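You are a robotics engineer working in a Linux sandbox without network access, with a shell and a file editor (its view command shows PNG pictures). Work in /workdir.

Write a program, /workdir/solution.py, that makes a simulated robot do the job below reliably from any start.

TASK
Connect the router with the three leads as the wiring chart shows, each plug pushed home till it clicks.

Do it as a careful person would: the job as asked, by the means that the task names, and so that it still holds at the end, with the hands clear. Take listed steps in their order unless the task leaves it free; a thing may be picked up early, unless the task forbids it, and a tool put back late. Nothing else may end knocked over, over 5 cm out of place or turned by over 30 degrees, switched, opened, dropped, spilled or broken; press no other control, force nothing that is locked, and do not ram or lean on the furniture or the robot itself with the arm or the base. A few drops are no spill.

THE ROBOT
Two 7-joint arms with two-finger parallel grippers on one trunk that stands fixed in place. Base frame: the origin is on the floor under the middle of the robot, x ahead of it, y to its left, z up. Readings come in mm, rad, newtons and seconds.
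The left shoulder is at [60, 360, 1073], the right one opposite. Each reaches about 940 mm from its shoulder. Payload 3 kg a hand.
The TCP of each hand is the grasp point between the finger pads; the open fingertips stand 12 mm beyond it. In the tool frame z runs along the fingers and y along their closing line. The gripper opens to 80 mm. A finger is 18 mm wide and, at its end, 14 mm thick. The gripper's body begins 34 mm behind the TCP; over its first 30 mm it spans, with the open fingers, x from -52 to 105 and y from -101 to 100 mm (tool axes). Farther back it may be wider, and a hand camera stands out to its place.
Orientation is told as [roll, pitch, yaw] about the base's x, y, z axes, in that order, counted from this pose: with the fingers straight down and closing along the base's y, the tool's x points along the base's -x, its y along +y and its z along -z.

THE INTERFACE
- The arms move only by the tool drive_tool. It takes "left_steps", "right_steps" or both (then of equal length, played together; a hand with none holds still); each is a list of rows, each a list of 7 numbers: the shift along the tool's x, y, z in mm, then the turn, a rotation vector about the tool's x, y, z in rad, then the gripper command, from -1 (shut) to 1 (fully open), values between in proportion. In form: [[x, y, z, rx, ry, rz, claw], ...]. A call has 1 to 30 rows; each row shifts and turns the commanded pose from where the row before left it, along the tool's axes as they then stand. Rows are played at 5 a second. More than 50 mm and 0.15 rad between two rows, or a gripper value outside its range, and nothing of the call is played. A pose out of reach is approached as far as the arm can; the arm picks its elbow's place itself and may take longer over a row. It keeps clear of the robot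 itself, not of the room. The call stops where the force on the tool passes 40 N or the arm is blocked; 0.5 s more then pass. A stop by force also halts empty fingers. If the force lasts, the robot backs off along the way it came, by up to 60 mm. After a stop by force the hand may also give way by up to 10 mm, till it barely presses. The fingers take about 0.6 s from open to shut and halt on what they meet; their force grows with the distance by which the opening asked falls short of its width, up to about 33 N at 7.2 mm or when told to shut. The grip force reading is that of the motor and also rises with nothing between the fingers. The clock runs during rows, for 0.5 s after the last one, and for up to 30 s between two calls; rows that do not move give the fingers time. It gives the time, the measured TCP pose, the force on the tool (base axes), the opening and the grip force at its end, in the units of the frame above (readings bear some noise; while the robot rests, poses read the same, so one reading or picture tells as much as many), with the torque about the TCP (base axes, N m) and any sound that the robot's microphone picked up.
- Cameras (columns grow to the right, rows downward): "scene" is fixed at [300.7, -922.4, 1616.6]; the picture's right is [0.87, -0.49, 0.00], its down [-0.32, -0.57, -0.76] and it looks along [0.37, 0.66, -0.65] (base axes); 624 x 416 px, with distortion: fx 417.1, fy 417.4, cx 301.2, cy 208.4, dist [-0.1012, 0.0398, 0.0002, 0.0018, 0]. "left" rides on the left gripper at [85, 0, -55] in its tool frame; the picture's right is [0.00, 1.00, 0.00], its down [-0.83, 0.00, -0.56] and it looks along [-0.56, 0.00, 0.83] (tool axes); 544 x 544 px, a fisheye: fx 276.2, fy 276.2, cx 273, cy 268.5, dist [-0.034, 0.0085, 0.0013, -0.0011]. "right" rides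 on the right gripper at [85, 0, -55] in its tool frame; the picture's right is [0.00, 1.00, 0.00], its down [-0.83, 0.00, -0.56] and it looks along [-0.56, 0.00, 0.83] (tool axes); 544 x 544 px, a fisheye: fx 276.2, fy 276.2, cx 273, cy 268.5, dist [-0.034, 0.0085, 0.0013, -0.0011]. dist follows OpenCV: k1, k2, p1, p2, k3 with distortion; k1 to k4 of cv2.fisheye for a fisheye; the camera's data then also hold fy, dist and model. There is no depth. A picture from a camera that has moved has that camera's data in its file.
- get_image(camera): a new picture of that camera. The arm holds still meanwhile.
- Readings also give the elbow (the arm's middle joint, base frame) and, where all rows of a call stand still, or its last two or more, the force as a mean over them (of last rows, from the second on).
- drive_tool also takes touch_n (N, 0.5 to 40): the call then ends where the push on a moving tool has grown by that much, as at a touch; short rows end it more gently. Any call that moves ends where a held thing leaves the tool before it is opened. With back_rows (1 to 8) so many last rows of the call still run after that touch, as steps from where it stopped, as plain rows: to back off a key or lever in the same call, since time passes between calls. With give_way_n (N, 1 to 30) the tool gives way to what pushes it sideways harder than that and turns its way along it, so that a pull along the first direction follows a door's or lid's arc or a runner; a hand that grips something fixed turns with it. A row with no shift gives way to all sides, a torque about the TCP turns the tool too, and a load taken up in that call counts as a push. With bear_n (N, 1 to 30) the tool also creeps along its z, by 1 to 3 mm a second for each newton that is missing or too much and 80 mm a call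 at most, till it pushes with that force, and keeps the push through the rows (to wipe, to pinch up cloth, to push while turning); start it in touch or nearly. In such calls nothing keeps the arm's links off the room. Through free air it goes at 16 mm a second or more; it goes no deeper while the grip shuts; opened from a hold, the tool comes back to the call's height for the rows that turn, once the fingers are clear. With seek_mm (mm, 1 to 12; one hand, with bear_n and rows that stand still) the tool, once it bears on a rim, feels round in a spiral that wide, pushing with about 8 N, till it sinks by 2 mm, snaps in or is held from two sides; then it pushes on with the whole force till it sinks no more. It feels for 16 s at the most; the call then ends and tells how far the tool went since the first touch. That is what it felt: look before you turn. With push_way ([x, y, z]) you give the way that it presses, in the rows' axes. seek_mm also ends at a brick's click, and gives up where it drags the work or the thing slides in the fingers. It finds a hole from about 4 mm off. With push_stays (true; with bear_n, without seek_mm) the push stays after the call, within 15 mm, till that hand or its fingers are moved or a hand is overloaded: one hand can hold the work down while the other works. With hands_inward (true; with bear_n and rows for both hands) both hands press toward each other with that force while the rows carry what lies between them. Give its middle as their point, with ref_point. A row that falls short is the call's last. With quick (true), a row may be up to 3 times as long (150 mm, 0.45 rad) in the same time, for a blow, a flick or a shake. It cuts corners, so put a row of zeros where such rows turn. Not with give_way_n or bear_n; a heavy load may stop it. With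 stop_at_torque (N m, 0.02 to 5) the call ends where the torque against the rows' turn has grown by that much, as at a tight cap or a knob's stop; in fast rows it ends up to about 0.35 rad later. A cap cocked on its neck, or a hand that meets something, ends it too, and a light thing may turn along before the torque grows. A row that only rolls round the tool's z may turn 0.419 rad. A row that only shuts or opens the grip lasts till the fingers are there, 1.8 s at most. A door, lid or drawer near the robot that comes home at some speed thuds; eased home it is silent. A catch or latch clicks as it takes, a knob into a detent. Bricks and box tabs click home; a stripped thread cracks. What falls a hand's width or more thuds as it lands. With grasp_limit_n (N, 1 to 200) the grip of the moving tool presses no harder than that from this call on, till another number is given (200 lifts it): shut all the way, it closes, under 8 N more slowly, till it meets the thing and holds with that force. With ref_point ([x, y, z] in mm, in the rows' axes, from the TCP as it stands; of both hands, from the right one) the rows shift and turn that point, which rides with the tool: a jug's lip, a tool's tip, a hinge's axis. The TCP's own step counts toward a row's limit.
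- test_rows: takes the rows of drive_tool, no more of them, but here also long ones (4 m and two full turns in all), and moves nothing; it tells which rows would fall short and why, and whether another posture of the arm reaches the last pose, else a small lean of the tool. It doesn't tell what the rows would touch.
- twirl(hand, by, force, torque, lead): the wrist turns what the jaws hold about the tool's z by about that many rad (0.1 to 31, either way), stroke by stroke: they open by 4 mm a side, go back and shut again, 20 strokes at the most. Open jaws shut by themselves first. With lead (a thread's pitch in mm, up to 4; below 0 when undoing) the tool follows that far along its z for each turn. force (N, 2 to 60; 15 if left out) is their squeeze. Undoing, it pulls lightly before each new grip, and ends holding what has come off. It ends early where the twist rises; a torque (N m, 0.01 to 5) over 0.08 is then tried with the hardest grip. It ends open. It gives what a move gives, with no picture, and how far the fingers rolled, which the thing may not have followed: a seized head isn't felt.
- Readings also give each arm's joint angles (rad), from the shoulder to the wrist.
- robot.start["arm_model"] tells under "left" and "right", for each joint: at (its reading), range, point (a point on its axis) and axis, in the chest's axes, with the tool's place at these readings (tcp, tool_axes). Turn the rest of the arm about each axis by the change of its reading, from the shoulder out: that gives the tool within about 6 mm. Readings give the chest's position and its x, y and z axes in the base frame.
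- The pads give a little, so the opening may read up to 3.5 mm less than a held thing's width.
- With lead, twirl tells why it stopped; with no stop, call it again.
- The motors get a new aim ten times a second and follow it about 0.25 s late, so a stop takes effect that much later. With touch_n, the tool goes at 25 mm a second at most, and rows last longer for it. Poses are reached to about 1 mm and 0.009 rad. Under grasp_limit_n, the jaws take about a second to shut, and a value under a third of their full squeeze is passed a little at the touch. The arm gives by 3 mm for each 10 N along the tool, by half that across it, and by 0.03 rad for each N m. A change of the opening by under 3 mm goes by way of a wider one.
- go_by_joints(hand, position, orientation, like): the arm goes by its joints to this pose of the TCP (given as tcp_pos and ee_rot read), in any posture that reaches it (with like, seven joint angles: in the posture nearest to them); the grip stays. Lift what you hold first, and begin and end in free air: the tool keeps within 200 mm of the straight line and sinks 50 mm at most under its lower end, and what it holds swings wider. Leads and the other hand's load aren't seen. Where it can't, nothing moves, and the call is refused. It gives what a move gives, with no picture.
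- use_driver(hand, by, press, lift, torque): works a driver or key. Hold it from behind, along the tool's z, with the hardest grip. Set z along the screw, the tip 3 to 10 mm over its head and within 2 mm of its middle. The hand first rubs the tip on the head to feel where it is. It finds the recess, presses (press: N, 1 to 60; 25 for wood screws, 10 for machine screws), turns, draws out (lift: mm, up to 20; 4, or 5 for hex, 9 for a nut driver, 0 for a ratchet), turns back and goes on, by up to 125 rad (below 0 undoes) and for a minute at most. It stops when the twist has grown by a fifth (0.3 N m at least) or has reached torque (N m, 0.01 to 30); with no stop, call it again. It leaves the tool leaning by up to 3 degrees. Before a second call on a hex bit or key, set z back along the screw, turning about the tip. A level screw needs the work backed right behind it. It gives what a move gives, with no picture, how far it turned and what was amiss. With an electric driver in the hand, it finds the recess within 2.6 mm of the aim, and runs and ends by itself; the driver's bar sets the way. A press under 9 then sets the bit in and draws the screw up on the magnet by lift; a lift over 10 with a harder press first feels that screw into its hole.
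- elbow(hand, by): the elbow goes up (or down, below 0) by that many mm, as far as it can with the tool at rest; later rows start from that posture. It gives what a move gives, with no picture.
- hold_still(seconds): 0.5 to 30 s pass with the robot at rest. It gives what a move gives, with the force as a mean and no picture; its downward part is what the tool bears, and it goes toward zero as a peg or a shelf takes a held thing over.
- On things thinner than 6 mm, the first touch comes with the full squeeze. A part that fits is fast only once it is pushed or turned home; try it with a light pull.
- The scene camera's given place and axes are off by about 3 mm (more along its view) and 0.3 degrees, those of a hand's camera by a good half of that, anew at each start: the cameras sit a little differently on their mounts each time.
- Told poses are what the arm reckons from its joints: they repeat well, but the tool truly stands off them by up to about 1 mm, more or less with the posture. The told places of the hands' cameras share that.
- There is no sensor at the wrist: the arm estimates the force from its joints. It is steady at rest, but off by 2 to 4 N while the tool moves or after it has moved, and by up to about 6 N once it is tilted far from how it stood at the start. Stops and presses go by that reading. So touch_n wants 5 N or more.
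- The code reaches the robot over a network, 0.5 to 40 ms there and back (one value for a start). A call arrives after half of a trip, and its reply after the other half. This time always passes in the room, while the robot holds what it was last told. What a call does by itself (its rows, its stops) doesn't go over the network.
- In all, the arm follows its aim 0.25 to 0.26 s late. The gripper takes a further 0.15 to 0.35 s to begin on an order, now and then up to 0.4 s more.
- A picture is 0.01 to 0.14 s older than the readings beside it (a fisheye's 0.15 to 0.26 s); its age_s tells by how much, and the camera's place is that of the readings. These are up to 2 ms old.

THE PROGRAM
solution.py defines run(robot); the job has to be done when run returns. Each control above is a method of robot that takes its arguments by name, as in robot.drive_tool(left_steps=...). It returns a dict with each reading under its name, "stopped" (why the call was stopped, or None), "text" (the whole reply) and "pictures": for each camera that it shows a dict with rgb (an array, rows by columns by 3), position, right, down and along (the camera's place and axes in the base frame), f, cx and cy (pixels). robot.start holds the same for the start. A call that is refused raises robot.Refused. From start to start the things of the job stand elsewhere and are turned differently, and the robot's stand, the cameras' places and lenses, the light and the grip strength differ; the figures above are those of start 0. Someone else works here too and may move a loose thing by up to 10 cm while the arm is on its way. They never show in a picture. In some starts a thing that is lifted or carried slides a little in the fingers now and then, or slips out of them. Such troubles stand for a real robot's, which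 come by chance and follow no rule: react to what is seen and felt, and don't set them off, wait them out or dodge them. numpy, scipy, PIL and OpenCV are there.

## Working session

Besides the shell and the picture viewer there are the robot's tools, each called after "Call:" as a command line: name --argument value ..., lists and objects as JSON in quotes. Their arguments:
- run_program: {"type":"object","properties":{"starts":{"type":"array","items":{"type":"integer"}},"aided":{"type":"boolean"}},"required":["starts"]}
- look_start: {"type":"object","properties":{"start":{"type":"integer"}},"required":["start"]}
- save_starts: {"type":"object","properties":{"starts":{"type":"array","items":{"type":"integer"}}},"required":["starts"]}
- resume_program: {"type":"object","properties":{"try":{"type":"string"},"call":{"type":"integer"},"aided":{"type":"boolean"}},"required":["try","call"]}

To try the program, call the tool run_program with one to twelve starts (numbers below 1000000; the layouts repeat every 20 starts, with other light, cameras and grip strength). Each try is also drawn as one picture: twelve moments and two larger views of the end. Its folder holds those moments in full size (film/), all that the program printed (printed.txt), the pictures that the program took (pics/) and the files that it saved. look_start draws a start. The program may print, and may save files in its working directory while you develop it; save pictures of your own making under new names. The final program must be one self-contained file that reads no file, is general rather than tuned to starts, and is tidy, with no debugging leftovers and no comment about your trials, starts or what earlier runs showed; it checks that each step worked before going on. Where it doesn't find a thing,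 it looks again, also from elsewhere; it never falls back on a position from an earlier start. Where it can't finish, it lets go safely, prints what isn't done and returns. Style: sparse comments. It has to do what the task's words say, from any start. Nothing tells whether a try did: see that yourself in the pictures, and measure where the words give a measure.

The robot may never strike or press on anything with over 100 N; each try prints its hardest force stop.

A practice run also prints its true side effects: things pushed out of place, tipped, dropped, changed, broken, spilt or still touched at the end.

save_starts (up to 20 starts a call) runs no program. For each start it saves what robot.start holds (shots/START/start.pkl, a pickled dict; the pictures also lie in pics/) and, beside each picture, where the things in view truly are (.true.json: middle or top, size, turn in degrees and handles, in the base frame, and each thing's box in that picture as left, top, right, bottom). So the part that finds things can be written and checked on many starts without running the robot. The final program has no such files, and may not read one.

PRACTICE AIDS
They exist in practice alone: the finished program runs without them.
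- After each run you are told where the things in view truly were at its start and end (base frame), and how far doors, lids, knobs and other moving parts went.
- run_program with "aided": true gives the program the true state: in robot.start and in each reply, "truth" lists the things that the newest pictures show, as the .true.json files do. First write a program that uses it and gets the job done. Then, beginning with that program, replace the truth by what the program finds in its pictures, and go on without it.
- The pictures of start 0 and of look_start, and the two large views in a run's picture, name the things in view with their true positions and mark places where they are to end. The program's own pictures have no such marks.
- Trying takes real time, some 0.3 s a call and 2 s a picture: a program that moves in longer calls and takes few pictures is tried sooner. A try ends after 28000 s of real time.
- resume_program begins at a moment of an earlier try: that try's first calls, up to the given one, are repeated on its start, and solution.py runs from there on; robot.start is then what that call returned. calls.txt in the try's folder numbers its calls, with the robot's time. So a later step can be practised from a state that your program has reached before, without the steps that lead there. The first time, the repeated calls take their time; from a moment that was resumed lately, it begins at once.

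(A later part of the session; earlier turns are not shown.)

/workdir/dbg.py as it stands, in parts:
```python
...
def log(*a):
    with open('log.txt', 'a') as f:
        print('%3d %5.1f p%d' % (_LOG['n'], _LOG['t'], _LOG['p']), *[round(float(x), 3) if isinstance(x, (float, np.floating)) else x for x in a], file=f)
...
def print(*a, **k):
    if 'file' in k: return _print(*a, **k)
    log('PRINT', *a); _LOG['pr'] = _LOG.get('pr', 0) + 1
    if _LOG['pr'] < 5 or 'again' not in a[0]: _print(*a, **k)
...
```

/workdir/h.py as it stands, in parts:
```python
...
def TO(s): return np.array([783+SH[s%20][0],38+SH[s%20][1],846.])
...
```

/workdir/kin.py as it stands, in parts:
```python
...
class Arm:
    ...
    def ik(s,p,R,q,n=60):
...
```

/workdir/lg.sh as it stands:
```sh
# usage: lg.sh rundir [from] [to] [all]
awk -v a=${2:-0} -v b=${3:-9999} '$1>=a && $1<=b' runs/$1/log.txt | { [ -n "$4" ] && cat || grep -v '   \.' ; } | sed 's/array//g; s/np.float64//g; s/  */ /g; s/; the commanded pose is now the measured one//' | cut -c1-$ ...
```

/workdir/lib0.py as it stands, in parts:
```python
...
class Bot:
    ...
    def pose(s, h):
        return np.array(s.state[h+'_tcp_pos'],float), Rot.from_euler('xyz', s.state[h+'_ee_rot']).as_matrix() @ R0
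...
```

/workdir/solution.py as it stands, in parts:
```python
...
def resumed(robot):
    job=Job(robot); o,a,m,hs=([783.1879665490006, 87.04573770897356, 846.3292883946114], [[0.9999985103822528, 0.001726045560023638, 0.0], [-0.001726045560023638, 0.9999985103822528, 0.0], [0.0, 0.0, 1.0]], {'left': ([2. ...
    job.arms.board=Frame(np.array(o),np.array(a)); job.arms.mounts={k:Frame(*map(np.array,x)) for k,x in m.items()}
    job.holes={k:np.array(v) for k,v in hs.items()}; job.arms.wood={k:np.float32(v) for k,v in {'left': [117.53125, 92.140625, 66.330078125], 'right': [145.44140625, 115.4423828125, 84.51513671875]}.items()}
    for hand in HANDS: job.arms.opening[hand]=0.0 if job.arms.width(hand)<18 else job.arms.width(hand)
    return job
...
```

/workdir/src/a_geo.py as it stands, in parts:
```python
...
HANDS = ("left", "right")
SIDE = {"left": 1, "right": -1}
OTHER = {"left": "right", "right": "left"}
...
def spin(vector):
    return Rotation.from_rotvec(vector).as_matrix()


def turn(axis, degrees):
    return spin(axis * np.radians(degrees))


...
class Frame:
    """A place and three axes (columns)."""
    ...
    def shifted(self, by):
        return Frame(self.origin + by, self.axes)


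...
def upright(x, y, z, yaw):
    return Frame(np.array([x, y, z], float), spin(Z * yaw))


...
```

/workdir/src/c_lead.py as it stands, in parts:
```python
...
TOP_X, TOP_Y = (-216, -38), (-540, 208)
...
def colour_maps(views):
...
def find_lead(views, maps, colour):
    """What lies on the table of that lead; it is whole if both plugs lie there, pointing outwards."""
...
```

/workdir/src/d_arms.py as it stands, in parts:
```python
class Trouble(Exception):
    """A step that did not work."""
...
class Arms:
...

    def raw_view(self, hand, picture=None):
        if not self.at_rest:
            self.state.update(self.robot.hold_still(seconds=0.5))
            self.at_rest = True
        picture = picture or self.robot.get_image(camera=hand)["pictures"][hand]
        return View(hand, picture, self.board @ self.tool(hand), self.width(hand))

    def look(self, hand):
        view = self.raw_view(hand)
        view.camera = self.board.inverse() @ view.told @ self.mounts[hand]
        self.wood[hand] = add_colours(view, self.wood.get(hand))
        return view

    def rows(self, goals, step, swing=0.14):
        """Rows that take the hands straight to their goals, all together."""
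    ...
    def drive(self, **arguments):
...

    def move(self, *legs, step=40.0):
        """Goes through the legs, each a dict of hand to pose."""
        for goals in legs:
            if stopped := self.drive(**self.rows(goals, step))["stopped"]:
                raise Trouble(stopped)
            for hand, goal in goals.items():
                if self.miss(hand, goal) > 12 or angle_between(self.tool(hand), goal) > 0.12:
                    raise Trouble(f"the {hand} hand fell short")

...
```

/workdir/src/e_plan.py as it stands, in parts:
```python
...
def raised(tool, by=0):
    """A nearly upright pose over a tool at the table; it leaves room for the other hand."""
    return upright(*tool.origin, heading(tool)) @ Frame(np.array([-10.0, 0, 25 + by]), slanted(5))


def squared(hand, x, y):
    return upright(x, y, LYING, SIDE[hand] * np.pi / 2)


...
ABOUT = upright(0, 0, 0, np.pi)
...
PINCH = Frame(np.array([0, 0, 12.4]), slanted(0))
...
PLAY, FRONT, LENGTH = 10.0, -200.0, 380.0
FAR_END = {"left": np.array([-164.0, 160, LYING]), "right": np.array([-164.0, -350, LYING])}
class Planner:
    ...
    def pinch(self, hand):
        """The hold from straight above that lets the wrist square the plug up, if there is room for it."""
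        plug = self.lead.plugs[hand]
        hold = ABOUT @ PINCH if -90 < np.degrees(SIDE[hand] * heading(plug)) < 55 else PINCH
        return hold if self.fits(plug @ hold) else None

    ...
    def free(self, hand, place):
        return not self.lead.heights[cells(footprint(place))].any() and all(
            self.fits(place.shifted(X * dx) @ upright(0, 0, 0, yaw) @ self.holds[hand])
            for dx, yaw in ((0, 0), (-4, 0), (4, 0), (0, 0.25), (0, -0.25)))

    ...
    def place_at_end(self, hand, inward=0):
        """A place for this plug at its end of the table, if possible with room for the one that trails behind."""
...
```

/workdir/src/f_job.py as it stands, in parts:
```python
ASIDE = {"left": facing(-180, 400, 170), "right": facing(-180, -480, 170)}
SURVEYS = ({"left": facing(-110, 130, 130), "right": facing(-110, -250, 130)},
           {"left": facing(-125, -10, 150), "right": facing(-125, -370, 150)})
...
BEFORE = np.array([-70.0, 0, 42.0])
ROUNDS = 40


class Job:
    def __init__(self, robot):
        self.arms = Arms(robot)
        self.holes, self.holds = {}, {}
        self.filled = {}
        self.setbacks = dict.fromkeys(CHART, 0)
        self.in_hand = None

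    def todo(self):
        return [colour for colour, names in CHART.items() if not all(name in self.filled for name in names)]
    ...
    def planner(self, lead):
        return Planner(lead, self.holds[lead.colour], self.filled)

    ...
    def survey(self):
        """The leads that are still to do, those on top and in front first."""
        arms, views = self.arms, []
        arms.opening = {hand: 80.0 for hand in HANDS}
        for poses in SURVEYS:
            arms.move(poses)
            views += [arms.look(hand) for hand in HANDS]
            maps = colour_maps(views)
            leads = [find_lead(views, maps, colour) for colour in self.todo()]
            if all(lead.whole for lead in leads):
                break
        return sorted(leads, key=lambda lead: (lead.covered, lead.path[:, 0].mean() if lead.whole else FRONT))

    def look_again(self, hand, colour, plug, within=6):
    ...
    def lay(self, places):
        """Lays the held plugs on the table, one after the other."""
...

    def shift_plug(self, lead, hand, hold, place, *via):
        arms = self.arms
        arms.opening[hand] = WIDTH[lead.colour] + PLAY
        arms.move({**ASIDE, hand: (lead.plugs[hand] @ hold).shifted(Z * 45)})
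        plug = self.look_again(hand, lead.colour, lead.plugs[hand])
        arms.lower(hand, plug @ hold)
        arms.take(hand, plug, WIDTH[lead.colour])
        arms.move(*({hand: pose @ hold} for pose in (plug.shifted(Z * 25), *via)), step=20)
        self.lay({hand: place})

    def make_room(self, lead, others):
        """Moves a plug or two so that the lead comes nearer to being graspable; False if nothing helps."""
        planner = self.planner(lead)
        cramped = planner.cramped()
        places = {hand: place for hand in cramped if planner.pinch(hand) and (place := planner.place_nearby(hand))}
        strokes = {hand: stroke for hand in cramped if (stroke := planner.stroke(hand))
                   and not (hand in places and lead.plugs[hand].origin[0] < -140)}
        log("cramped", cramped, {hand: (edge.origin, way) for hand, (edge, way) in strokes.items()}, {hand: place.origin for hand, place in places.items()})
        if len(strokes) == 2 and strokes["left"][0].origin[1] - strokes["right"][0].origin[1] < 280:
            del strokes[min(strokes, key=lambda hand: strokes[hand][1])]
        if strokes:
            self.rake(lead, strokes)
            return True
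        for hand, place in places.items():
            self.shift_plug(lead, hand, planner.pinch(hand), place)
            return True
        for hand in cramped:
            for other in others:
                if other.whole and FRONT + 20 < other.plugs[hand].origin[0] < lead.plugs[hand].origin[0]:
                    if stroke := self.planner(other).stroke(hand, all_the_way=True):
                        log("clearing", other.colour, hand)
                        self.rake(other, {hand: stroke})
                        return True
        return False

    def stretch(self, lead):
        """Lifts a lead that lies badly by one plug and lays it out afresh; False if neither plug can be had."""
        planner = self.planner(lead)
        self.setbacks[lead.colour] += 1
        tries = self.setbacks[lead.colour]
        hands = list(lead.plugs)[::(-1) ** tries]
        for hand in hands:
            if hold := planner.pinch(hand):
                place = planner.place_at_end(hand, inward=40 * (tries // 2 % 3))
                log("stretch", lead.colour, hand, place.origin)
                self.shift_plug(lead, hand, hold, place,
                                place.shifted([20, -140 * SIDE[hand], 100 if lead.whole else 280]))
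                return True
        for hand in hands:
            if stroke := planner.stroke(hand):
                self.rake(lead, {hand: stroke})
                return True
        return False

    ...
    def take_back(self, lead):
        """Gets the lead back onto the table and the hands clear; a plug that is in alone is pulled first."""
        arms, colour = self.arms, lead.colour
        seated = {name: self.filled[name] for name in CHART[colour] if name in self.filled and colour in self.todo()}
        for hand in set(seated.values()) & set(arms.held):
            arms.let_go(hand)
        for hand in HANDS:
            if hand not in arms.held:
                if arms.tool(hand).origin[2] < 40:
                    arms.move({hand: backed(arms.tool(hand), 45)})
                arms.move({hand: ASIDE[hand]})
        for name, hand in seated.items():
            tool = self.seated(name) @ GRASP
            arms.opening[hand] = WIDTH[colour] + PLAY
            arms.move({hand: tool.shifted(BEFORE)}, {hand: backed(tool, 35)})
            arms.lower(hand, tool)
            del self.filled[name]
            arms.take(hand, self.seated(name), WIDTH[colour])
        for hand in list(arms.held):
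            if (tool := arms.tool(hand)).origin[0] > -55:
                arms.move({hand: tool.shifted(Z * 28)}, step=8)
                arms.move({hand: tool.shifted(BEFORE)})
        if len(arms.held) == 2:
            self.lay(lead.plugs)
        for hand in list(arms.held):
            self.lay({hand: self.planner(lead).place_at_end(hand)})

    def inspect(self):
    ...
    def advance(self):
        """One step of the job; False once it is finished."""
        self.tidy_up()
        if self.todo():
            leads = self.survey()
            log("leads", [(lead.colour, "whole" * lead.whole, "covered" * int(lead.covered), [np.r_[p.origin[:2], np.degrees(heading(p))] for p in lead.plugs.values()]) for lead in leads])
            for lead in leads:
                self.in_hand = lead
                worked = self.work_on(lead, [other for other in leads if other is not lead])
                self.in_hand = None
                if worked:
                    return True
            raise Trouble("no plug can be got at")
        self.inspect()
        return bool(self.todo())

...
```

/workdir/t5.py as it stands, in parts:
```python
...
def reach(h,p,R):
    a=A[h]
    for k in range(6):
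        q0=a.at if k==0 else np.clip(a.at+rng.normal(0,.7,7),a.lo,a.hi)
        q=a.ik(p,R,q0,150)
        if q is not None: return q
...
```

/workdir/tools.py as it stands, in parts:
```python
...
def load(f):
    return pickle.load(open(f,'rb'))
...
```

Call:
resume_program --try "014_start51" --call 134 --aided true

```text
start 51: the program ran to its end; ended at 198 s after 35 calls; force stops 0; side effects: yellow lead b is still touched; picture: runs/015_start51/film.png
truly, at the start (base frame, mm): blue lead middle [660.0, 62.0, 803.0]; blue plug middle [594.0, 242.0, 806.0], turned 19.0 degrees; blue plug middle [698.0, -123.0, 806.0], turned -179.0 degrees; yellow lead middle [645.0, 69.0, 805.0]; yellow plug middle [674.0, 258.0, 806.0], turned -13.0 degrees; yellow plug middle [647.0, -123.0, 806.0], turned -171.0 degrees; black lead middle [608.0, -27.0, 803.0]; black plug middle [601.0, 164.0, 806.0], turned 2.0 degrees; black plug middle [614.0, -217.0, 806.0], turned -178.0 degrees; remote control middle [720.0, -350.0, 809.0], turned 160.0 degrees
truly, at the end (base frame, mm): blue lead middle [663.0, 65.0, 803.0]; blue plug middle [594.0, 244.0, 806.0], turned 25.0 degrees; blue plug middle [698.0, -122.0, 806.0], turned -178.0 degrees; yellow lead middle [643.0, -67.0, 811.0]; yellow plug middle [636.0, 113.0, 809.0], turned 45.0 degrees; yellow plug middle [607.0, -252.0, 836.0], turned -180.0 degrees; black lead middle [785.0, -104.0, 955.0]; black plug middle [783.0, -8.0, 860.0], turned 89.0 degrees; black plug middle [783.0, -185.0, 860.0], turned 90.0 degrees; remote control middle [720.0, -350.0, 809.0], turned 160.0 degrees; folded blue t-shirt middle [652.0, 559.0, 771.0], turned -89.0 degrees; folded blue t-shirt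 middle [655.0, 563.0, 750.0], turned -91.0 degrees; top sideboard drawer middle [712.0, -400.0, 630.0], slid to 0.0 (shut 0.0, open 308.0); soap pump leaflet middle [878.0, 638.0, 873.0], turned -90.0 degrees; wiring chart middle [884.0, -505.0, 933.0], turned -90.0 degrees; blue pot lid middle [680.0, -650.0, 831.0], turned 90.0 degrees
truly, parts that move: top sideboard drawer slides from 0 (shut) to 308 (open) mm: 0 at the start, 0 to 0 on the way, 0 at the end; yellow spray button slides from 0 (shut) to 5 (open) mm: -0 at the start, -0 to -0 on the way, -0 at the end; left sideboard door turns from 0 (shut) to 108 (open) degrees: 0 at the start, 0 to 0 on the way, 0 at the end
```

```bash
cd /workdir && W=200 sh lg.sh 015_start51
```

```text
 2 169.3 p1 SEE start [1, -39, 9]y-8t90 [-181, -359, -14]y174t90
 5 173.5 p2 SEE ('via', -176, -186, 280) [22, -22, 11]y-41t72 [-177, -187, 242]y-180t90
 8 175.8 p3 SEE ('up', -176, -186, 330) [-115, -36, -18]y2t30 [-176, -187, 292]y-180t90
 11 178.0 p4 SEE ('up', -176, -186, 370) [-191, -113, -1]y9t29 [-176, -187, 331]y-180t90
 14 180.3 p5 SEE ('up', -176, -186, 410) [-163, -85, 41]y9t25 [-176, -187, 371]y180t90
 17 182.5 p6 SEE ('up', -176, -186, 450) [-170, -96, 81]y9t25 [-176, -187, 412]y-180t90
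 20 184.9 p7 SEE ('up', -176, -186, 490) [-171, -98, 119]y9t26 [-176, -188, 451]y-180t90
 23 187.4 p8 SEE ('down', -176, -186, 410) [-170, -90, 41]y10t26 [-175, -187, 371]y-180t90
 26 190.1 p9 SEE ('lay', -176, -227.0, 307.5) [-157, -109, -28]y8t57 [-176, -228, 269]y-180t90
 29 192.7 p10 SEE ('lay', -176, -268.0, 205.0) [-150, -107, -39]y-108t90 [-176, -269, 166]y180t90
 32 195.4 p11 SEE ('lay', -176, -309.0, 102.5) [-152, -102, -39]y149t90 [-176, -310, 65]y-180t90
 35 197.9 p12 SEE ('lay', -176, -338.52, 28.69999999999998) [-147, 26, -37]y45t90 [-176, -339, -10]y-180t90
```

View /workdir/runs/015_start51/film.png

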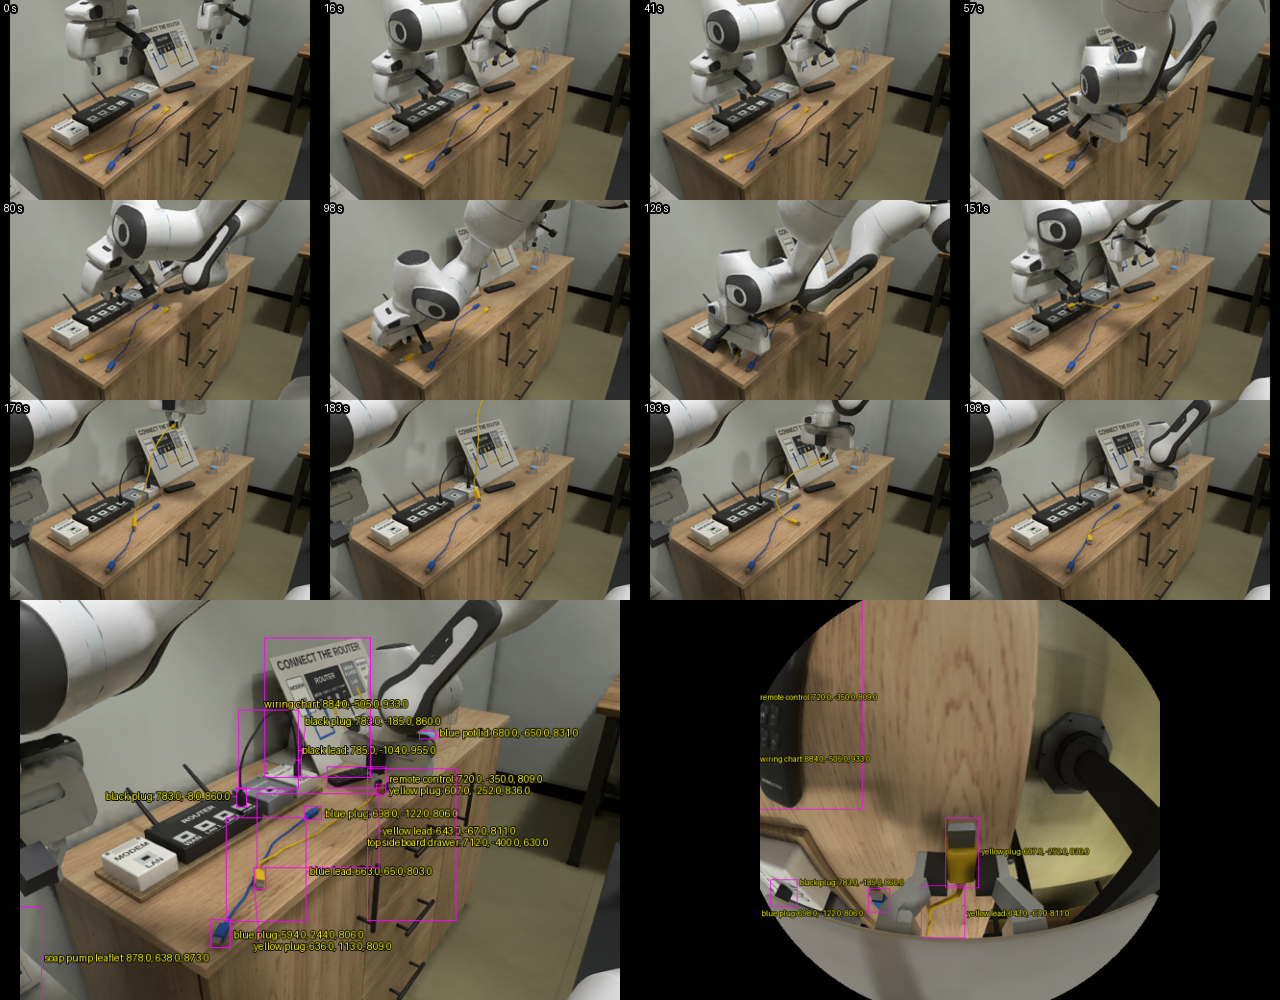

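```bash
cd /workdir && ls shots | tr '\n' ' '; cat > t23.py <<'E'
from h import *
from kin import Arm
for s in (17,7,0):
    st=pickle.load(open(f'shots/{s}/start.pkl','rb')); B=upright(*TO(s),0)
    for h in HANDS:
        arm=Arm(st,h)
        for name,hold in (('P',PINCH),('A',ABOUT@PINCH)):
          for inward in (0,80):
            place=squared(h,*(FAR_END[h]-SIDE[h]*inward*Y)[:2]); q0=arm.at; 
            for T in (ASIDE[h],): q0=arm.ik((B@T).origin,(B@T).axes,q0)
            # rotate stepwise to the hold
            T0=B@ASIDE[h]; T1=B@(place.shifted(Z*25)@hold); rv=Rotation.from_matrix(T0.axes.T@T1.axes).as_rotvec()
            for k in np.linspace(0,1,12):
                if q0 is not None: q0=arm.ik(T0.origin*(1-k)+k*T1.origin,T0.axes@spin(rv*k),q0)
            out=[]
            for dv in (140,180,220,260,300,340):
                q=q0
                for k in np.linspace(0,1,8):
                    T=B@(place.shifted(np.array([30,-SIDE[h]*dv,385])*k)@hold)
                    if q is not None: q=arm.ik(T.origin,T.axes,q)
                out.append(q is not None)
            print(s,h,name,inward,q0 is not None,out)
E
python3 t23.py
```

```text
0 1 10 11 12 13 14 15 16 17 18 19 2 3 4 5 6 7 8 9 17 left P 0 True [True, True, True, True, True, True]
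17 left P 80 True [True, True, True, True, True, False]
17 left A 0 True [True, True, True, True, True, True]
17 left A 80 True [True, True, True, False, False, False]
17 right P 0 True [True, True, True, False, False, False]
17 right P 80 True [True, False, False, False, False, False]
17 right A 0 True [True, False, False, False, False, False]
17 right A 80 True [False, False, False, False, False, False]
7 left P 0 True [True, True, True, True, False, False]
7 left P 80 True [True, True, False, False, False, False]
7 left A 0 True [False, False, False, False, False, False]
7 left A 80 True [False, False, False, False, False, False]
7 right P 0 True [True, True, True, True, True, True]
7 right P 80 True [True, True, True, True, True, True]
7 right A 0 True [True, True, True, True, False, False]
7 right A 80 True [True, True, False, False, False, False]
0 left P 0 True [True, True, True, False, False, False]
0 left P 80 True [True, False, False, False, False, False]
0 left A 0 True [True, True, False, False, False, False]
0 left A 80 True [False, False, False, False, False, False]
0 right P 0 True [True, True, True, True, True, True]
0 right P 80 True [True, True, True, True, False, False]
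0 right A 0 True [True, True, True, True, False, False]
0 right A 80 True [True, True, False, False, False, False]
```

```bash
cd /workdir && cat > t23.py <<'E'
from h import *
from kin import Arm
import sys
pitch=float(sys.argv[1])
def go(arm,q,T0,T1,n=12):
    rv=Rotation.from_matrix(T0.axes.T@T1.axes).as_rotvec()
    for k in np.linspace(0,1,n):
        if q is not None: q=arm.ik(T0.origin*(1-k)+k*T1.origin,T0.axes@spin(rv*k),q,n=150)
    return q
for s in (17,7,0):
    st=pickle.load(open(f'shots/{s}/start.pkl','rb')); B=upright(*TO(s),0)
    for h in HANDS:
        arm=Arm(st,h)
        for name,hold in (('P',PINCH),('A',ABOUT@PINCH)):
          row=[]
          for inward in (0,80):
            place=squared(h,*(FAR_END[h]-SIDE[h]*inward*Y)[:2])
            q0=go(arm,arm.at,Frame(arm.tcp,arm.R),B@ASIDE[h])
            T1=B@(place.shifted(Z*25)@hold); q0=go(arm,q0,B@ASIDE[h],T1)
            out=''
            for dv in (140,180,220,260,300,340):
                T2=B@(Frame(place.origin+[20,-SIDE[h]*dv,385],turn(Y,-pitch)@place.axes)@hold)
                out+='.#'[go(arm,q0,T1,T2) is not None]
            row.append(out)
          print(s,h,name,row,end='; ')
        print()
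E
python3 t23.py 25; echo; python3 t23.py 40
```

```text
17 left P ['######', '######']; 17 left A ['##....', '......']; 
17 right P ['######', '####..']; 17 right A ['..###.', '###...']; 
7 left P ['######', '#####.']; 7 left A ['...###', '####..']; 
7 right P ['######', '######']; 7 right A ['###...', '......']; 
0 left P ['######', '#####.']; 0 left A ['...###', '####..']; 
0 right P ['######', '######']; 0 right A ['#.....', '.....#']; 

17 left P ['######', '######']; 17 left A ['#.....', '......']; 
17 right P ['######', '#####.']; 17 right A ['######', '####..']; 
7 left P ['######', '######']; 7 left A ['######', '####..']; 
7 right P ['######', '######']; 7 right A ['####..', '#.....']; 
0 left P ['######', '######']; 0 left A ['..####', '#####.']; 
0 right P ['######', '######']; 0 right A ['......', '....##']; 
```

```bash
cd /workdir && python3 - <<'E'
import re
p='src/f_job.py'; s=open(p).read()
s=s.replace('''                log("stretch", lead.colour, hand, place.origin)
                self.shift_plug(lead, hand, hold, place,
                                place.shifted([20, -140 * SIDE[hand], 100 if lead.whole else 280]))
                return True
''','''                log("stretch", lead.colour, hand, place.origin)
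                way = DRAG if lead.whole or hold is not PINCH else HOIST
                self.shift_plug(lead, hand, hold, place, *(
                    Frame(place.origin + [x, y * SIDE[hand], z], turn(Y, -pitch) @ place.axes) for x, y, z, pitch in way))
                return True
''')
s=s.replace('''ROUNDS = 40
''','''# Ways to a plug's place, as x, y, z and pitch; HOIST goes so high that the other plug hangs free.
DRAG, HOIST = [(20, -140, 100, 0)], [(25, -240, 390, 30), (15, -70, 240, 10)]
ROUNDS = 40
''')
s=s.replace('''        return sorted(leads, key=lambda lead: (lead.covered, lead.path[:, 0].mean() if lead.whole else FRONT))
''','''        return sorted(leads, key=lambda lead: (lead.covered, lead.path[:, 0].mean()) if lead.whole
                      else (not self.setbacks[lead.colour], FRONT))
''')
open(p,'w').write(s)
E
cat > e3.py <<'E'
def run(robot):
    job=resumed(robot); job.locate_sockets=lambda:None
    job.filled={'POWER':'left','OUT':'right'}; job.setbacks['yellow']=1
    job.run()
E
sh mkexp.sh 014_start51 e3.py
```

```text
(no output)
```

Call:
resume_program --try "014_start51" --call 120 --aided true

```text
start 51: the program ran to its end; ended at 550 s after 381 calls; force stops 0; side effects: yellow lead a on the floor; yellow lead b on the floor; picture: runs/016_start51/film.png
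truly, at the start (base frame, mm): blue lead middle [660.0, 62.0, 803.0]; blue plug middle [594.0, 242.0, 806.0], turned 19.0 degrees; blue plug middle [698.0, -123.0, 806.0], turned -179.0 degrees; yellow lead middle [645.0, 69.0, 805.0]; yellow plug middle [674.0, 258.0, 806.0], turned -13.0 degrees; yellow plug middle [647.0, -123.0, 806.0], turned -171.0 degrees; black lead middle [608.0, -27.0, 803.0]; black plug middle [601.0, 164.0, 806.0], turned 2.0 degrees; black plug middle [614.0, -217.0, 806.0], turned -178.0 degrees; remote control middle [720.0, -350.0, 809.0], turned 160.0 degrees
truly, at the end (base frame, mm): blue lead middle [786.0, 169.0, 962.0]; blue plug middle [783.0, 219.0, 858.0], turned 90.0 degrees; blue plug middle [783.0, 136.0, 859.0], turned 90.0 degrees; yellow lead middle [472.0, -81.0, 3.0]; yellow plug middle [552.0, -175.0, 9.0], turned -73.0 degrees; black lead middle [785.0, -104.0, 955.0]; black plug middle [783.0, -8.0, 860.0], turned 89.0 degrees; black plug middle [783.0, -185.0, 860.0], turned 90.0 degrees; remote control middle [720.0, -350.0, 809.0], turned 160.0 degrees; wiring chart middle [884.0, -505.0, 933.0], turned -90.0 degrees; top sideboard drawer middle [712.0, -400.0, 630.0], slid to 0.0 (shut 0.0, open 308.0); blue pot lid middle [680.0, -650.0, 831.0], turned 90.0 degrees; blue-lidded travel pot middle [680.0, -650.0, 817.0], turned 90.0 degrees
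truly, parts that move: top sideboard drawer slides from 0 (shut) to 308 (open) mm: 0 at the start, 0 to 0 on the way, 0 at the end; yellow spray button slides from 0 (shut) to 5 (open) mm: -0 at the start, -0 to -0 on the way, -0 at the end; left sideboard door turns from 0 (shut) to 108 (open) degrees: 0 at the start, 0 to 0 on the way, -0 at the end
Trying again: no plug can be got at
Trying again: no plug can be got at
Trying again: no plug can be got at
Trying again: no plug can be got at
Not done: the yellow lead from LAN 1 to media LAN
```

```bash
cd /workdir && W=210 sh lg.sh 016_start51 | grep -v " look \| hold " | sed "s/'whole', //g; s/'', //g"
```

```text
 6 0.0 p0 board [783.2 87. 846.3] []
 14 156.5 p4 leads [('yellow', [([-180.2, -358.3, -95.4])]), ('blue', 'covered', [([-188.5, 152.4, 109.4]), ([ -85.1, -209.2, -89.3])])]
 14 156.5 p4 stretch yellow right [-196. -326. -39.5]
 36 189.3 p9 leads [('yellow', []), ('blue', [([-188.5, 152.3, 109.3]), ([ -85.2, -209.2, -89.1])])]
 36 189.3 p9 cramped ['right'] {'right': (([ -74.9, -195. , -43. ]), (84.11214953271028))} {}
 51 208.7 p14 leads [('yellow', []), ('blue', [([-188.5, 153.2, 112.5]), ([-175.4, -210.2, -113.3])])]
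 73 240.1 p17 insert left modem LAN 0 [-0.8 0.5 0.5] True
 82 257.1 p18 insert right WAN 0 [-1. 1. 0.6] True
 93 268.9 p22 leads [('yellow', [])]
 93 268.9 p22 PRINT Trying again: no plug can be got at
101 276.0 p26 leads [('yellow', [])]
101 276.0 p26 PRINT Trying again: no plug can be got at
109 283.2 p30 leads [('yellow', [])]
109 283.2 p30 PRINT Trying again: no plug can be got at
117 291.4 p34 leads [('yellow', [])]
117 291.4 p34 PRINT Trying again: no plug can be got at
125 299.4 p38 leads [('yellow', [])]
125 299.4 p38 PRINT Trying again: no plug can be got at
133 307.5 p42 leads [('yellow', [])]
133 307.5 p42 PRINT Trying again: no plug can be got at
141 315.6 p46 leads [('yellow', [])]
141 315.6 p46 PRINT Trying again: no plug can be got at
149 323.6 p50 leads [('yellow', [])]
149 323.6 p50 PRINT Trying again: no plug can be got at
157 330.9 p54 leads [('yellow', [])]
157 330.9 p54 PRINT Trying again: no plug can be got at
165 339.0 p58 leads [('yellow', [])]
165 339.0 p58 PRINT Trying again: no plug can be got at
173 347.3 p62 leads [('yellow', [])]
173 347.3 p62 PRINT Trying again: no plug can be got at
181 355.6 p66 leads [('yellow', [])]
181 355.6 p66 PRINT Trying again: no plug can be got at
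189 362.8 p70 leads [('yellow', [])]
189 362.8 p70 PRINT Trying again: no plug can be got at
197 370.2 p74 leads [('yellow', [])]
197 370.2 p74 PRINT Trying again: no plug can be got at
205 378.2 p78 leads [('yellow', [])]
205 378.2 p78 PRINT Trying again: no plug can be got at
213 386.5 p82 leads [('yellow', [])]
213 386.5 p82 PRINT Trying again: no plug can be got at
221 394.7 p86 leads [('yellow', [])]
221 394.7 p86 PRINT Trying again: no plug can be got at
229 403.1 p90 leads [('yellow', [])]
229 403.1 p90 PRINT Trying again: no plug can be got at
237 411.3 p94 leads [('yellow', [])]
237 411.3 p94 PRINT Trying again: no plug can be got at
245 418.9 p98 leads [('yellow', [])]
245 418.9 p98 PRINT Trying again: no plug can be got at
253 427.2 p102 leads [('yellow', [])]
253 427.2 p102 PRINT Trying again: no plug can be got at
261 435.3 p106 leads [('yellow', [])]
261 435.3 p106 PRINT Trying again: no plug can be got at
269 443.5 p110 leads [('yellow', [])]
269 443.5 p110 PRINT Trying again: no plug can be got at
277 451.6 p114 leads [('yellow', [])]
277 451.6 p114 PRINT Trying again: no plug can be got at
285 459.9 p118 leads [('yellow', [])]
285 459.9 p118 PRINT Trying again: no plug can be got at
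293 467.4 p122 leads [('yellow', [])]
293 467.4 p122 PRINT Trying again: no plug can be got at
301 474.8 p126 leads [('yellow', [])]
301 474.8 p126 PRINT Trying again: no plug can be got at
309 482.2 p130 leads [('yellow', [])]
309 482.2 p130 PRINT Trying again: no plug can be got at
317 489.1 p134 leads [('yellow', [])]
317 489.1 p134 PRINT Trying again: no plug can be got at
325 497.2 p138 leads [('yellow', [])]
325 497.2 p138 PRINT Trying again: no plug can be got at
333 505.3 p142 leads [('yellow', [])]
333 505.3 p142 PRINT Trying again: no plug can be got at
341 513.4 p146 leads [('yellow', [])]
341 513.4 p146 PRINT Trying again: no plug can be got at
349 520.8 p150 leads [('yellow', [])]
349 520.8 p150 PRINT Trying again: no plug can be got at
357 527.9 p154 leads [('yellow', [])]
357 527.9 p154 PRINT Trying again: no plug can be got at
365 534.9 p158 leads [('yellow', [])]
365 534.9 p158 PRINT Trying again: no plug can be got at
373 542.7 p162 leads [('yellow', [])]
373 542.7 p162 PRINT Trying again: no plug can be got at
381 549.8 p166 leads [('yellow', [])]
381 549.8 p166 PRINT Trying again: no plug can be got at
381 549.8 p166 PRINT Not done: the yellow lead from LAN 1 to media LAN
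```

```bash
cd /workdir && W=200 sh lg.sh 016_start51 14 34 a | grep -v "\.hold" | sed 's/bla\[[^ ]* [^ ]* [^ ]* //g; s/blu\[[^ ]* [^ ]* [^ ]* //g; s/rem\[[^ ]* [^ ]* [^ ]*//g'; ls runs/016_start51/film
```

```text
 14 156.5 p4 .truth right  yel[784, 48, 855]y-8t90 yel[602, -273, 807]y174
 14 156.5 p4 leads [('yellow', '', '', [([-180.2, -358.3, -95.4])]), ('blue', 'whole', 'covered', [([-188.5, 152.4, 109.4]), ([ -85.1, -209.2, -89.3])])]
 14 156.5 p4 stretch yellow right [-196. -326. -39.5]
 15 161.1 p4 .drive l [603.9, 486.3, 1015.4] w79.9 F[-1.0, -0.5, 1.0] r [602.7, -272.2, 865.0] w24.8 F[-0.7, -0.4, 0.4] 
 17 162.1 p5 .truth right  yel[784, 48, 855]y-8t90 yel[602, -273, 807]y174
 17 162.1 p5 look right [-180.6 -358.8 -39.5] -96.372 0.011 moved [-0.4 -0.5 0. ]
 18 164.6 p5 .drive {'touch_n': 10} r [601.6, -271.3, 818.5] w24.8 F[0.8, -1.4, 2.2] 
 19 166.0 p5 .drive r [601.6, -271.2, 818.6] w14.4 F[0.7, -1.5, 1.7] 
 20 166.9 p5 .drive r [601.6, -271.5, 844.4] w14.4 F[1.7, 0.1, 2.7] 
 21 172.0 p5 .drive r [607.3, 1.6, 1206.7] w14.0 F[-0.9, -1.9, 1.1] 
 22 174.9 p5 .drive r [599.6, -168.7, 1059.9] w14.0 F[-0.7, -0.5, 0.0] 
 23 177.2 p5 .drive r [585.7, -229.0, 843.8] w14.0 F[0.5, -0.1, 2.8] 
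 24 178.0 p5 .drive r [586.9, -238.4, 827.5] w14.0 F[0.0, -2.1, 2.8] 
 25 178.8 p5 .drive {'touch_n': 10} r [586.3, -239.0, 818.7] w14.0 F[1.1, -1.7, 2.5] 
 26 180.1 p5 .drive r [585.8, -238.7, 818.4] w26.3 F[-0.5, -2.9, 2.7] 
 27 180.9 p5 .drive r [585.6, -239.1, 836.7] w26.3 F[1.0, -0.4, 0.7] 
 28 181.8 p5 .drive r [586.9, -228.0, 894.1] w26.3 F[-0.5, -0.2, 0.6] HEARD thud, thud
 29 184.7 p5 .drive l [672.9, 218.3, 975.9] w79.9 F[-0.6, 0.1, 0.1] r [673.7, -162.6, 976.6] w79.9 F[-0.5, -1.1, 1.5] 
 31 185.7 p6 .truth left  yel[552, -175, 9]y-73t95 yel[581, -10, 7]y-96t87
 32 185.7 p7 .truth right  yel[552, -175, 9]y-73t95 yel[581, -10, 7]y-96t8
 33 188.3 p7 .drive l [658.9, 77.2, 996.5] w79.9 F[-0.5, 1.3, -0.6] r [656.9, -282.2, 995.8] w79.9 F[-0.8, -1.7, 2.6] 
00_0s.png
01_24s.png
02_52s.png
03_73s.png
04_98s.png
05_126s.png
06_172s.png
07_217s.png
08_275s.png
09_342s.png
10_447s.png
11_550s.png
```

View /workdir/runs/016_start51/film.png

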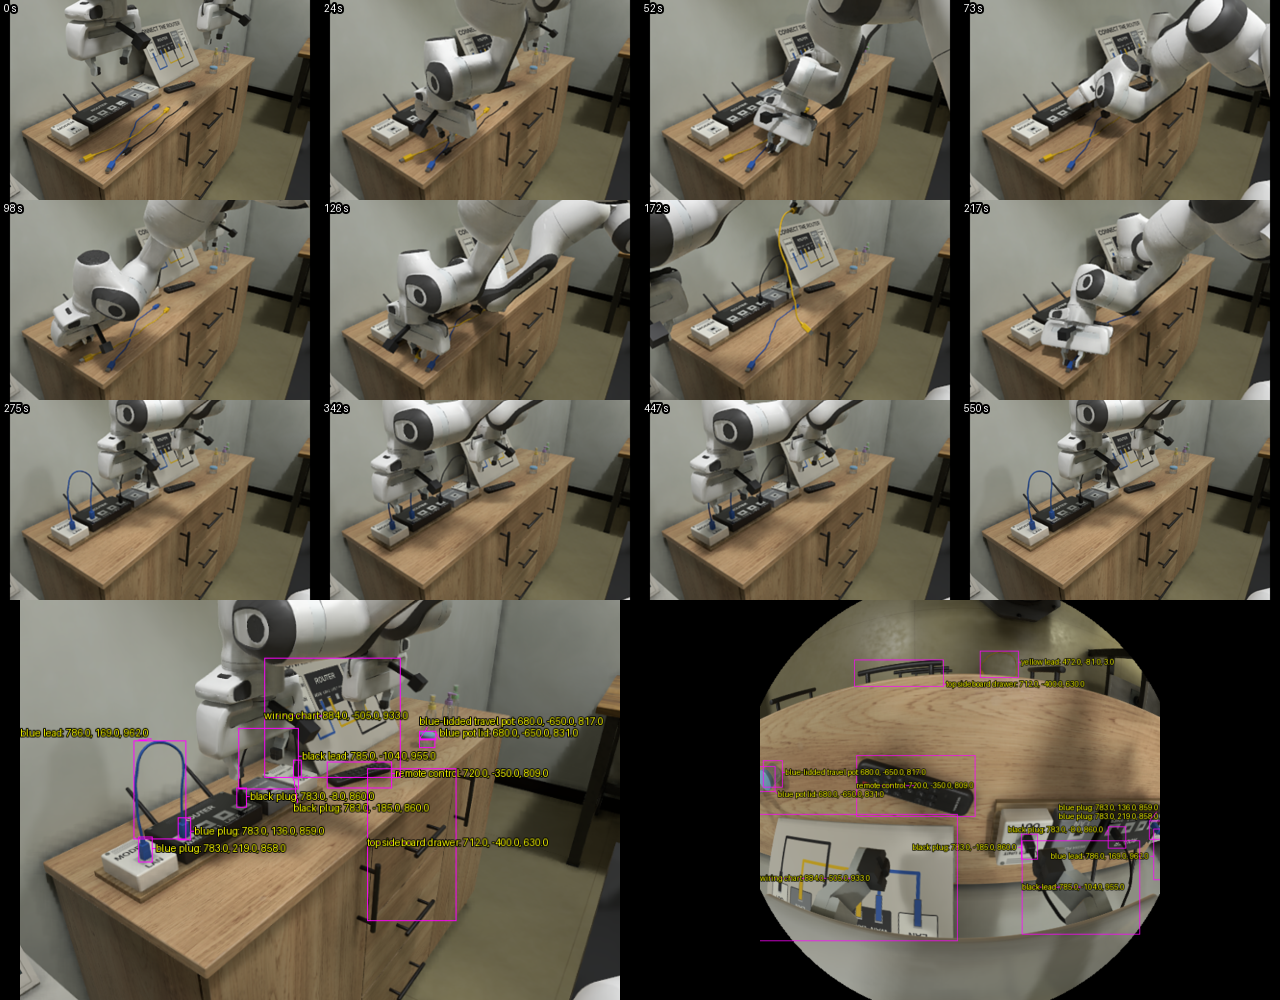

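```bash
cd /workdir && python3 - <<'E'
p='src/f_job.py'; s=open(p).read()
def rep(a,b):
    global s
    assert s.count(a)==1,(s.count(a),a)
    s=s.replace(a,b)
rep('''# Ways to a plug's place, as x, y, z and pitch; HOIST goes so high that the other plug hangs free.
DRAG, HOIST = [(20, -140, 100, 0)], [(25, -240, 390, 30), (15, -70, 240, 10)]
''','')
rep('''                way = DRAG if lead.whole or hold is not PINCH else HOIST
                self.shift_plug(lead, hand, hold, place, *(
                    Frame(place.origin + [x, y * SIDE[hand], z], turn(Y, -pitch) @ place.axes) for x, y, z, pitch in way))
''','''                self.pinch_up(lead, hand, hold)
                self.arms.move({hand: place.shifted([20, -140 * SIDE[hand], 100]) @ hold}, step=20)
                self.lay_out(hand, lead.colour, place)
''')
rep('''    def shift_plug(self, lead, hand, hold, place, *via):
''','''    def lay_out(self, hand, colour, place):
        """Lays down the one held plug, once the other one lies on the table: else the lead could slide off."""
        arms, free = self.arms, OTHER[hand]
        low, inward = raised(place @ arms.held[hand]), -SIDE[hand] * Y
        top = low.shifted([np.mean(TOP_X) - low.origin[0], 0, 365])
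        arms.opening[free] = 80.0
        for _ in range(3):
            arms.move({hand: low}, {free: SURVEYS[0][free]}, step=25)
            views = [arms.look(free)]
            plugs = find_lead(views, colour_maps(views), colour).plugs.values()
            log("far end", [plug.origin for plug in plugs])
            if any(np.linalg.norm(plug.origin - place.origin) > 150 for plug in plugs):
                break
            arms.move({free: ASIDE[free]})
            for way in (140, 230):
                arms.approach({hand: top.shifted(inward * way)}, step=20)
            arms.rest(3)
            arms.move({hand: top.shifted(inward * 60 - Z * 150)}, step=20)
        self.lay({hand: place})

    def pinch_up(self, lead, hand, hold):
''')
rep('''        arms.move(*({hand: pose @ hold} for pose in (plug.shifted(Z * 25), *via)), step=20)
        self.lay({hand: place})
''','''        arms.move({hand: plug.shifted(Z * 25) @ hold}, step=20)
''')
rep('''            self.shift_plug(lead, hand, planner.pinch(hand), place)
''','''            self.pinch_up(lead, hand, planner.pinch(hand))
            self.lay({hand: place})
''')
rep('''            self.lay({hand: self.planner(lead).place_at_end(hand)})
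''','''            self.lay_out(hand, colour, self.planner(lead).place_at_end(hand))
''')
rep('''            raise Trouble("no plug can be got at")
''','''            self.idle_rounds += 1
            return self.idle_rounds < 3
''')
rep('''        self.in_hand = None

    def todo''','''        self.in_hand, self.idle_rounds = None, 0

    def todo''')
rep('''"""One step of the job; False once it is finished."""''','''"""One step of the job; False once it is finished or no plug can be got at."""''')
open(p,'w').write(s)
p='src/d_arms.py'; s=open(p).read()
rep('''        if not self.at_rest:
            self.state.update(self.robot.hold_still(seconds=0.5))
            self.at_rest = True
''','''        if not self.at_rest:
            self.rest(0.5)
''')
rep('''    def raw_view(''','''    def rest(self, seconds):
        self.state.update(self.robot.hold_still(seconds=seconds))
        self.at_rest = True

    def raw_view(''')
rep('''    def move(self, *legs, step=40.0):
        """Goes through the legs, each a dict of hand to pose."""
        for goals in legs:
            if stopped := self.drive(**self.rows(goals, step))["stopped"]:
                raise Trouble(stopped)
''','''    def approach(self, goals, step):
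        """Goes towards the goals, a dict of hand to pose, as far as the arms reach."""
        if stopped := self.drive(**self.rows(goals, step))["stopped"]:
            raise Trouble(stopped)

    def move(self, *legs, step=40.0):
        for goals in legs:
            self.approach(goals, step)
''')
open(p,'w').write(s)
E
sh mkexp.sh 014_start51 e3.py
```

```text
(no output)
```

Call:
resume_program --try "014_start51" --call 120 --aided true

```text
start 51: the program ran to its end; ended at 552 s after 200 calls; force stops 0; side effects: yellow lead b is still touched; yellow lead is still touched; picture: runs/017_start51/film.png
truly, at the start (base frame, mm): blue lead middle [660.0, 62.0, 803.0]; blue plug middle [594.0, 242.0, 806.0], turned 19.0 degrees; blue plug middle [698.0, -123.0, 806.0], turned -179.0 degrees; yellow lead middle [645.0, 69.0, 805.0]; yellow plug middle [674.0, 258.0, 806.0], turned -13.0 degrees; yellow plug middle [647.0, -123.0, 806.0], turned -171.0 degrees; black lead middle [608.0, -27.0, 803.0]; black plug middle [601.0, 164.0, 806.0], turned 2.0 degrees; black plug middle [614.0, -217.0, 806.0], turned -178.0 degrees; remote control middle [720.0, -350.0, 809.0], turned 160.0 degrees
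truly, at the end (base frame, mm): blue lead middle [660.0, 62.0, 803.0]; blue plug middle [594.0, 242.0, 806.0], turned 19.0 degrees; blue plug middle [698.0, -123.0, 806.0], turned -179.0 degrees; yellow lead middle [776.0, -21.0, 956.0]; yellow plug middle [783.0, 89.0, 859.0], turned 90.0 degrees; yellow plug middle [779.0, -96.0, 869.0], turned 94.0 degrees; black lead middle [785.0, -104.0, 955.0]; black plug middle [783.0, -8.0, 860.0], turned 89.0 degrees; black plug middle [783.0, -185.0, 860.0], turned 90.0 degrees; remote control middle [720.0, -350.0, 809.0], turned 160.0 degrees; top sideboard drawer middle [712.0, -400.0, 630.0], slid to 0.0 (shut 0.0, open 308.0); wiring chart middle [884.0, -505.0, 933.0], turned -90.0 degrees
truly, parts that move: top sideboard drawer slides from 0 (shut) to 308 (open) mm: 0 at the start, 0 to 0 on the way, 0 at the end; yellow spray button slides from 0 (shut) to 5 (open) mm: -0 at the start, -0 to -0 on the way, -0 at the end; left sideboard door turns from 0 (shut) to 108 (open) degrees: 0 at the start, 0 to 0 on the way, 0 at the end
Trying again: the yellow plug did not click into media LAN
Trying again: the left hand fell short
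Trying again: the left hand fell short
Trying again: the left hand fell short
Giving up: the left hand fell short
Not done: the blue lead from modem LAN to WAN
Not done: the yellow lead from LAN 1 to media LAN
```

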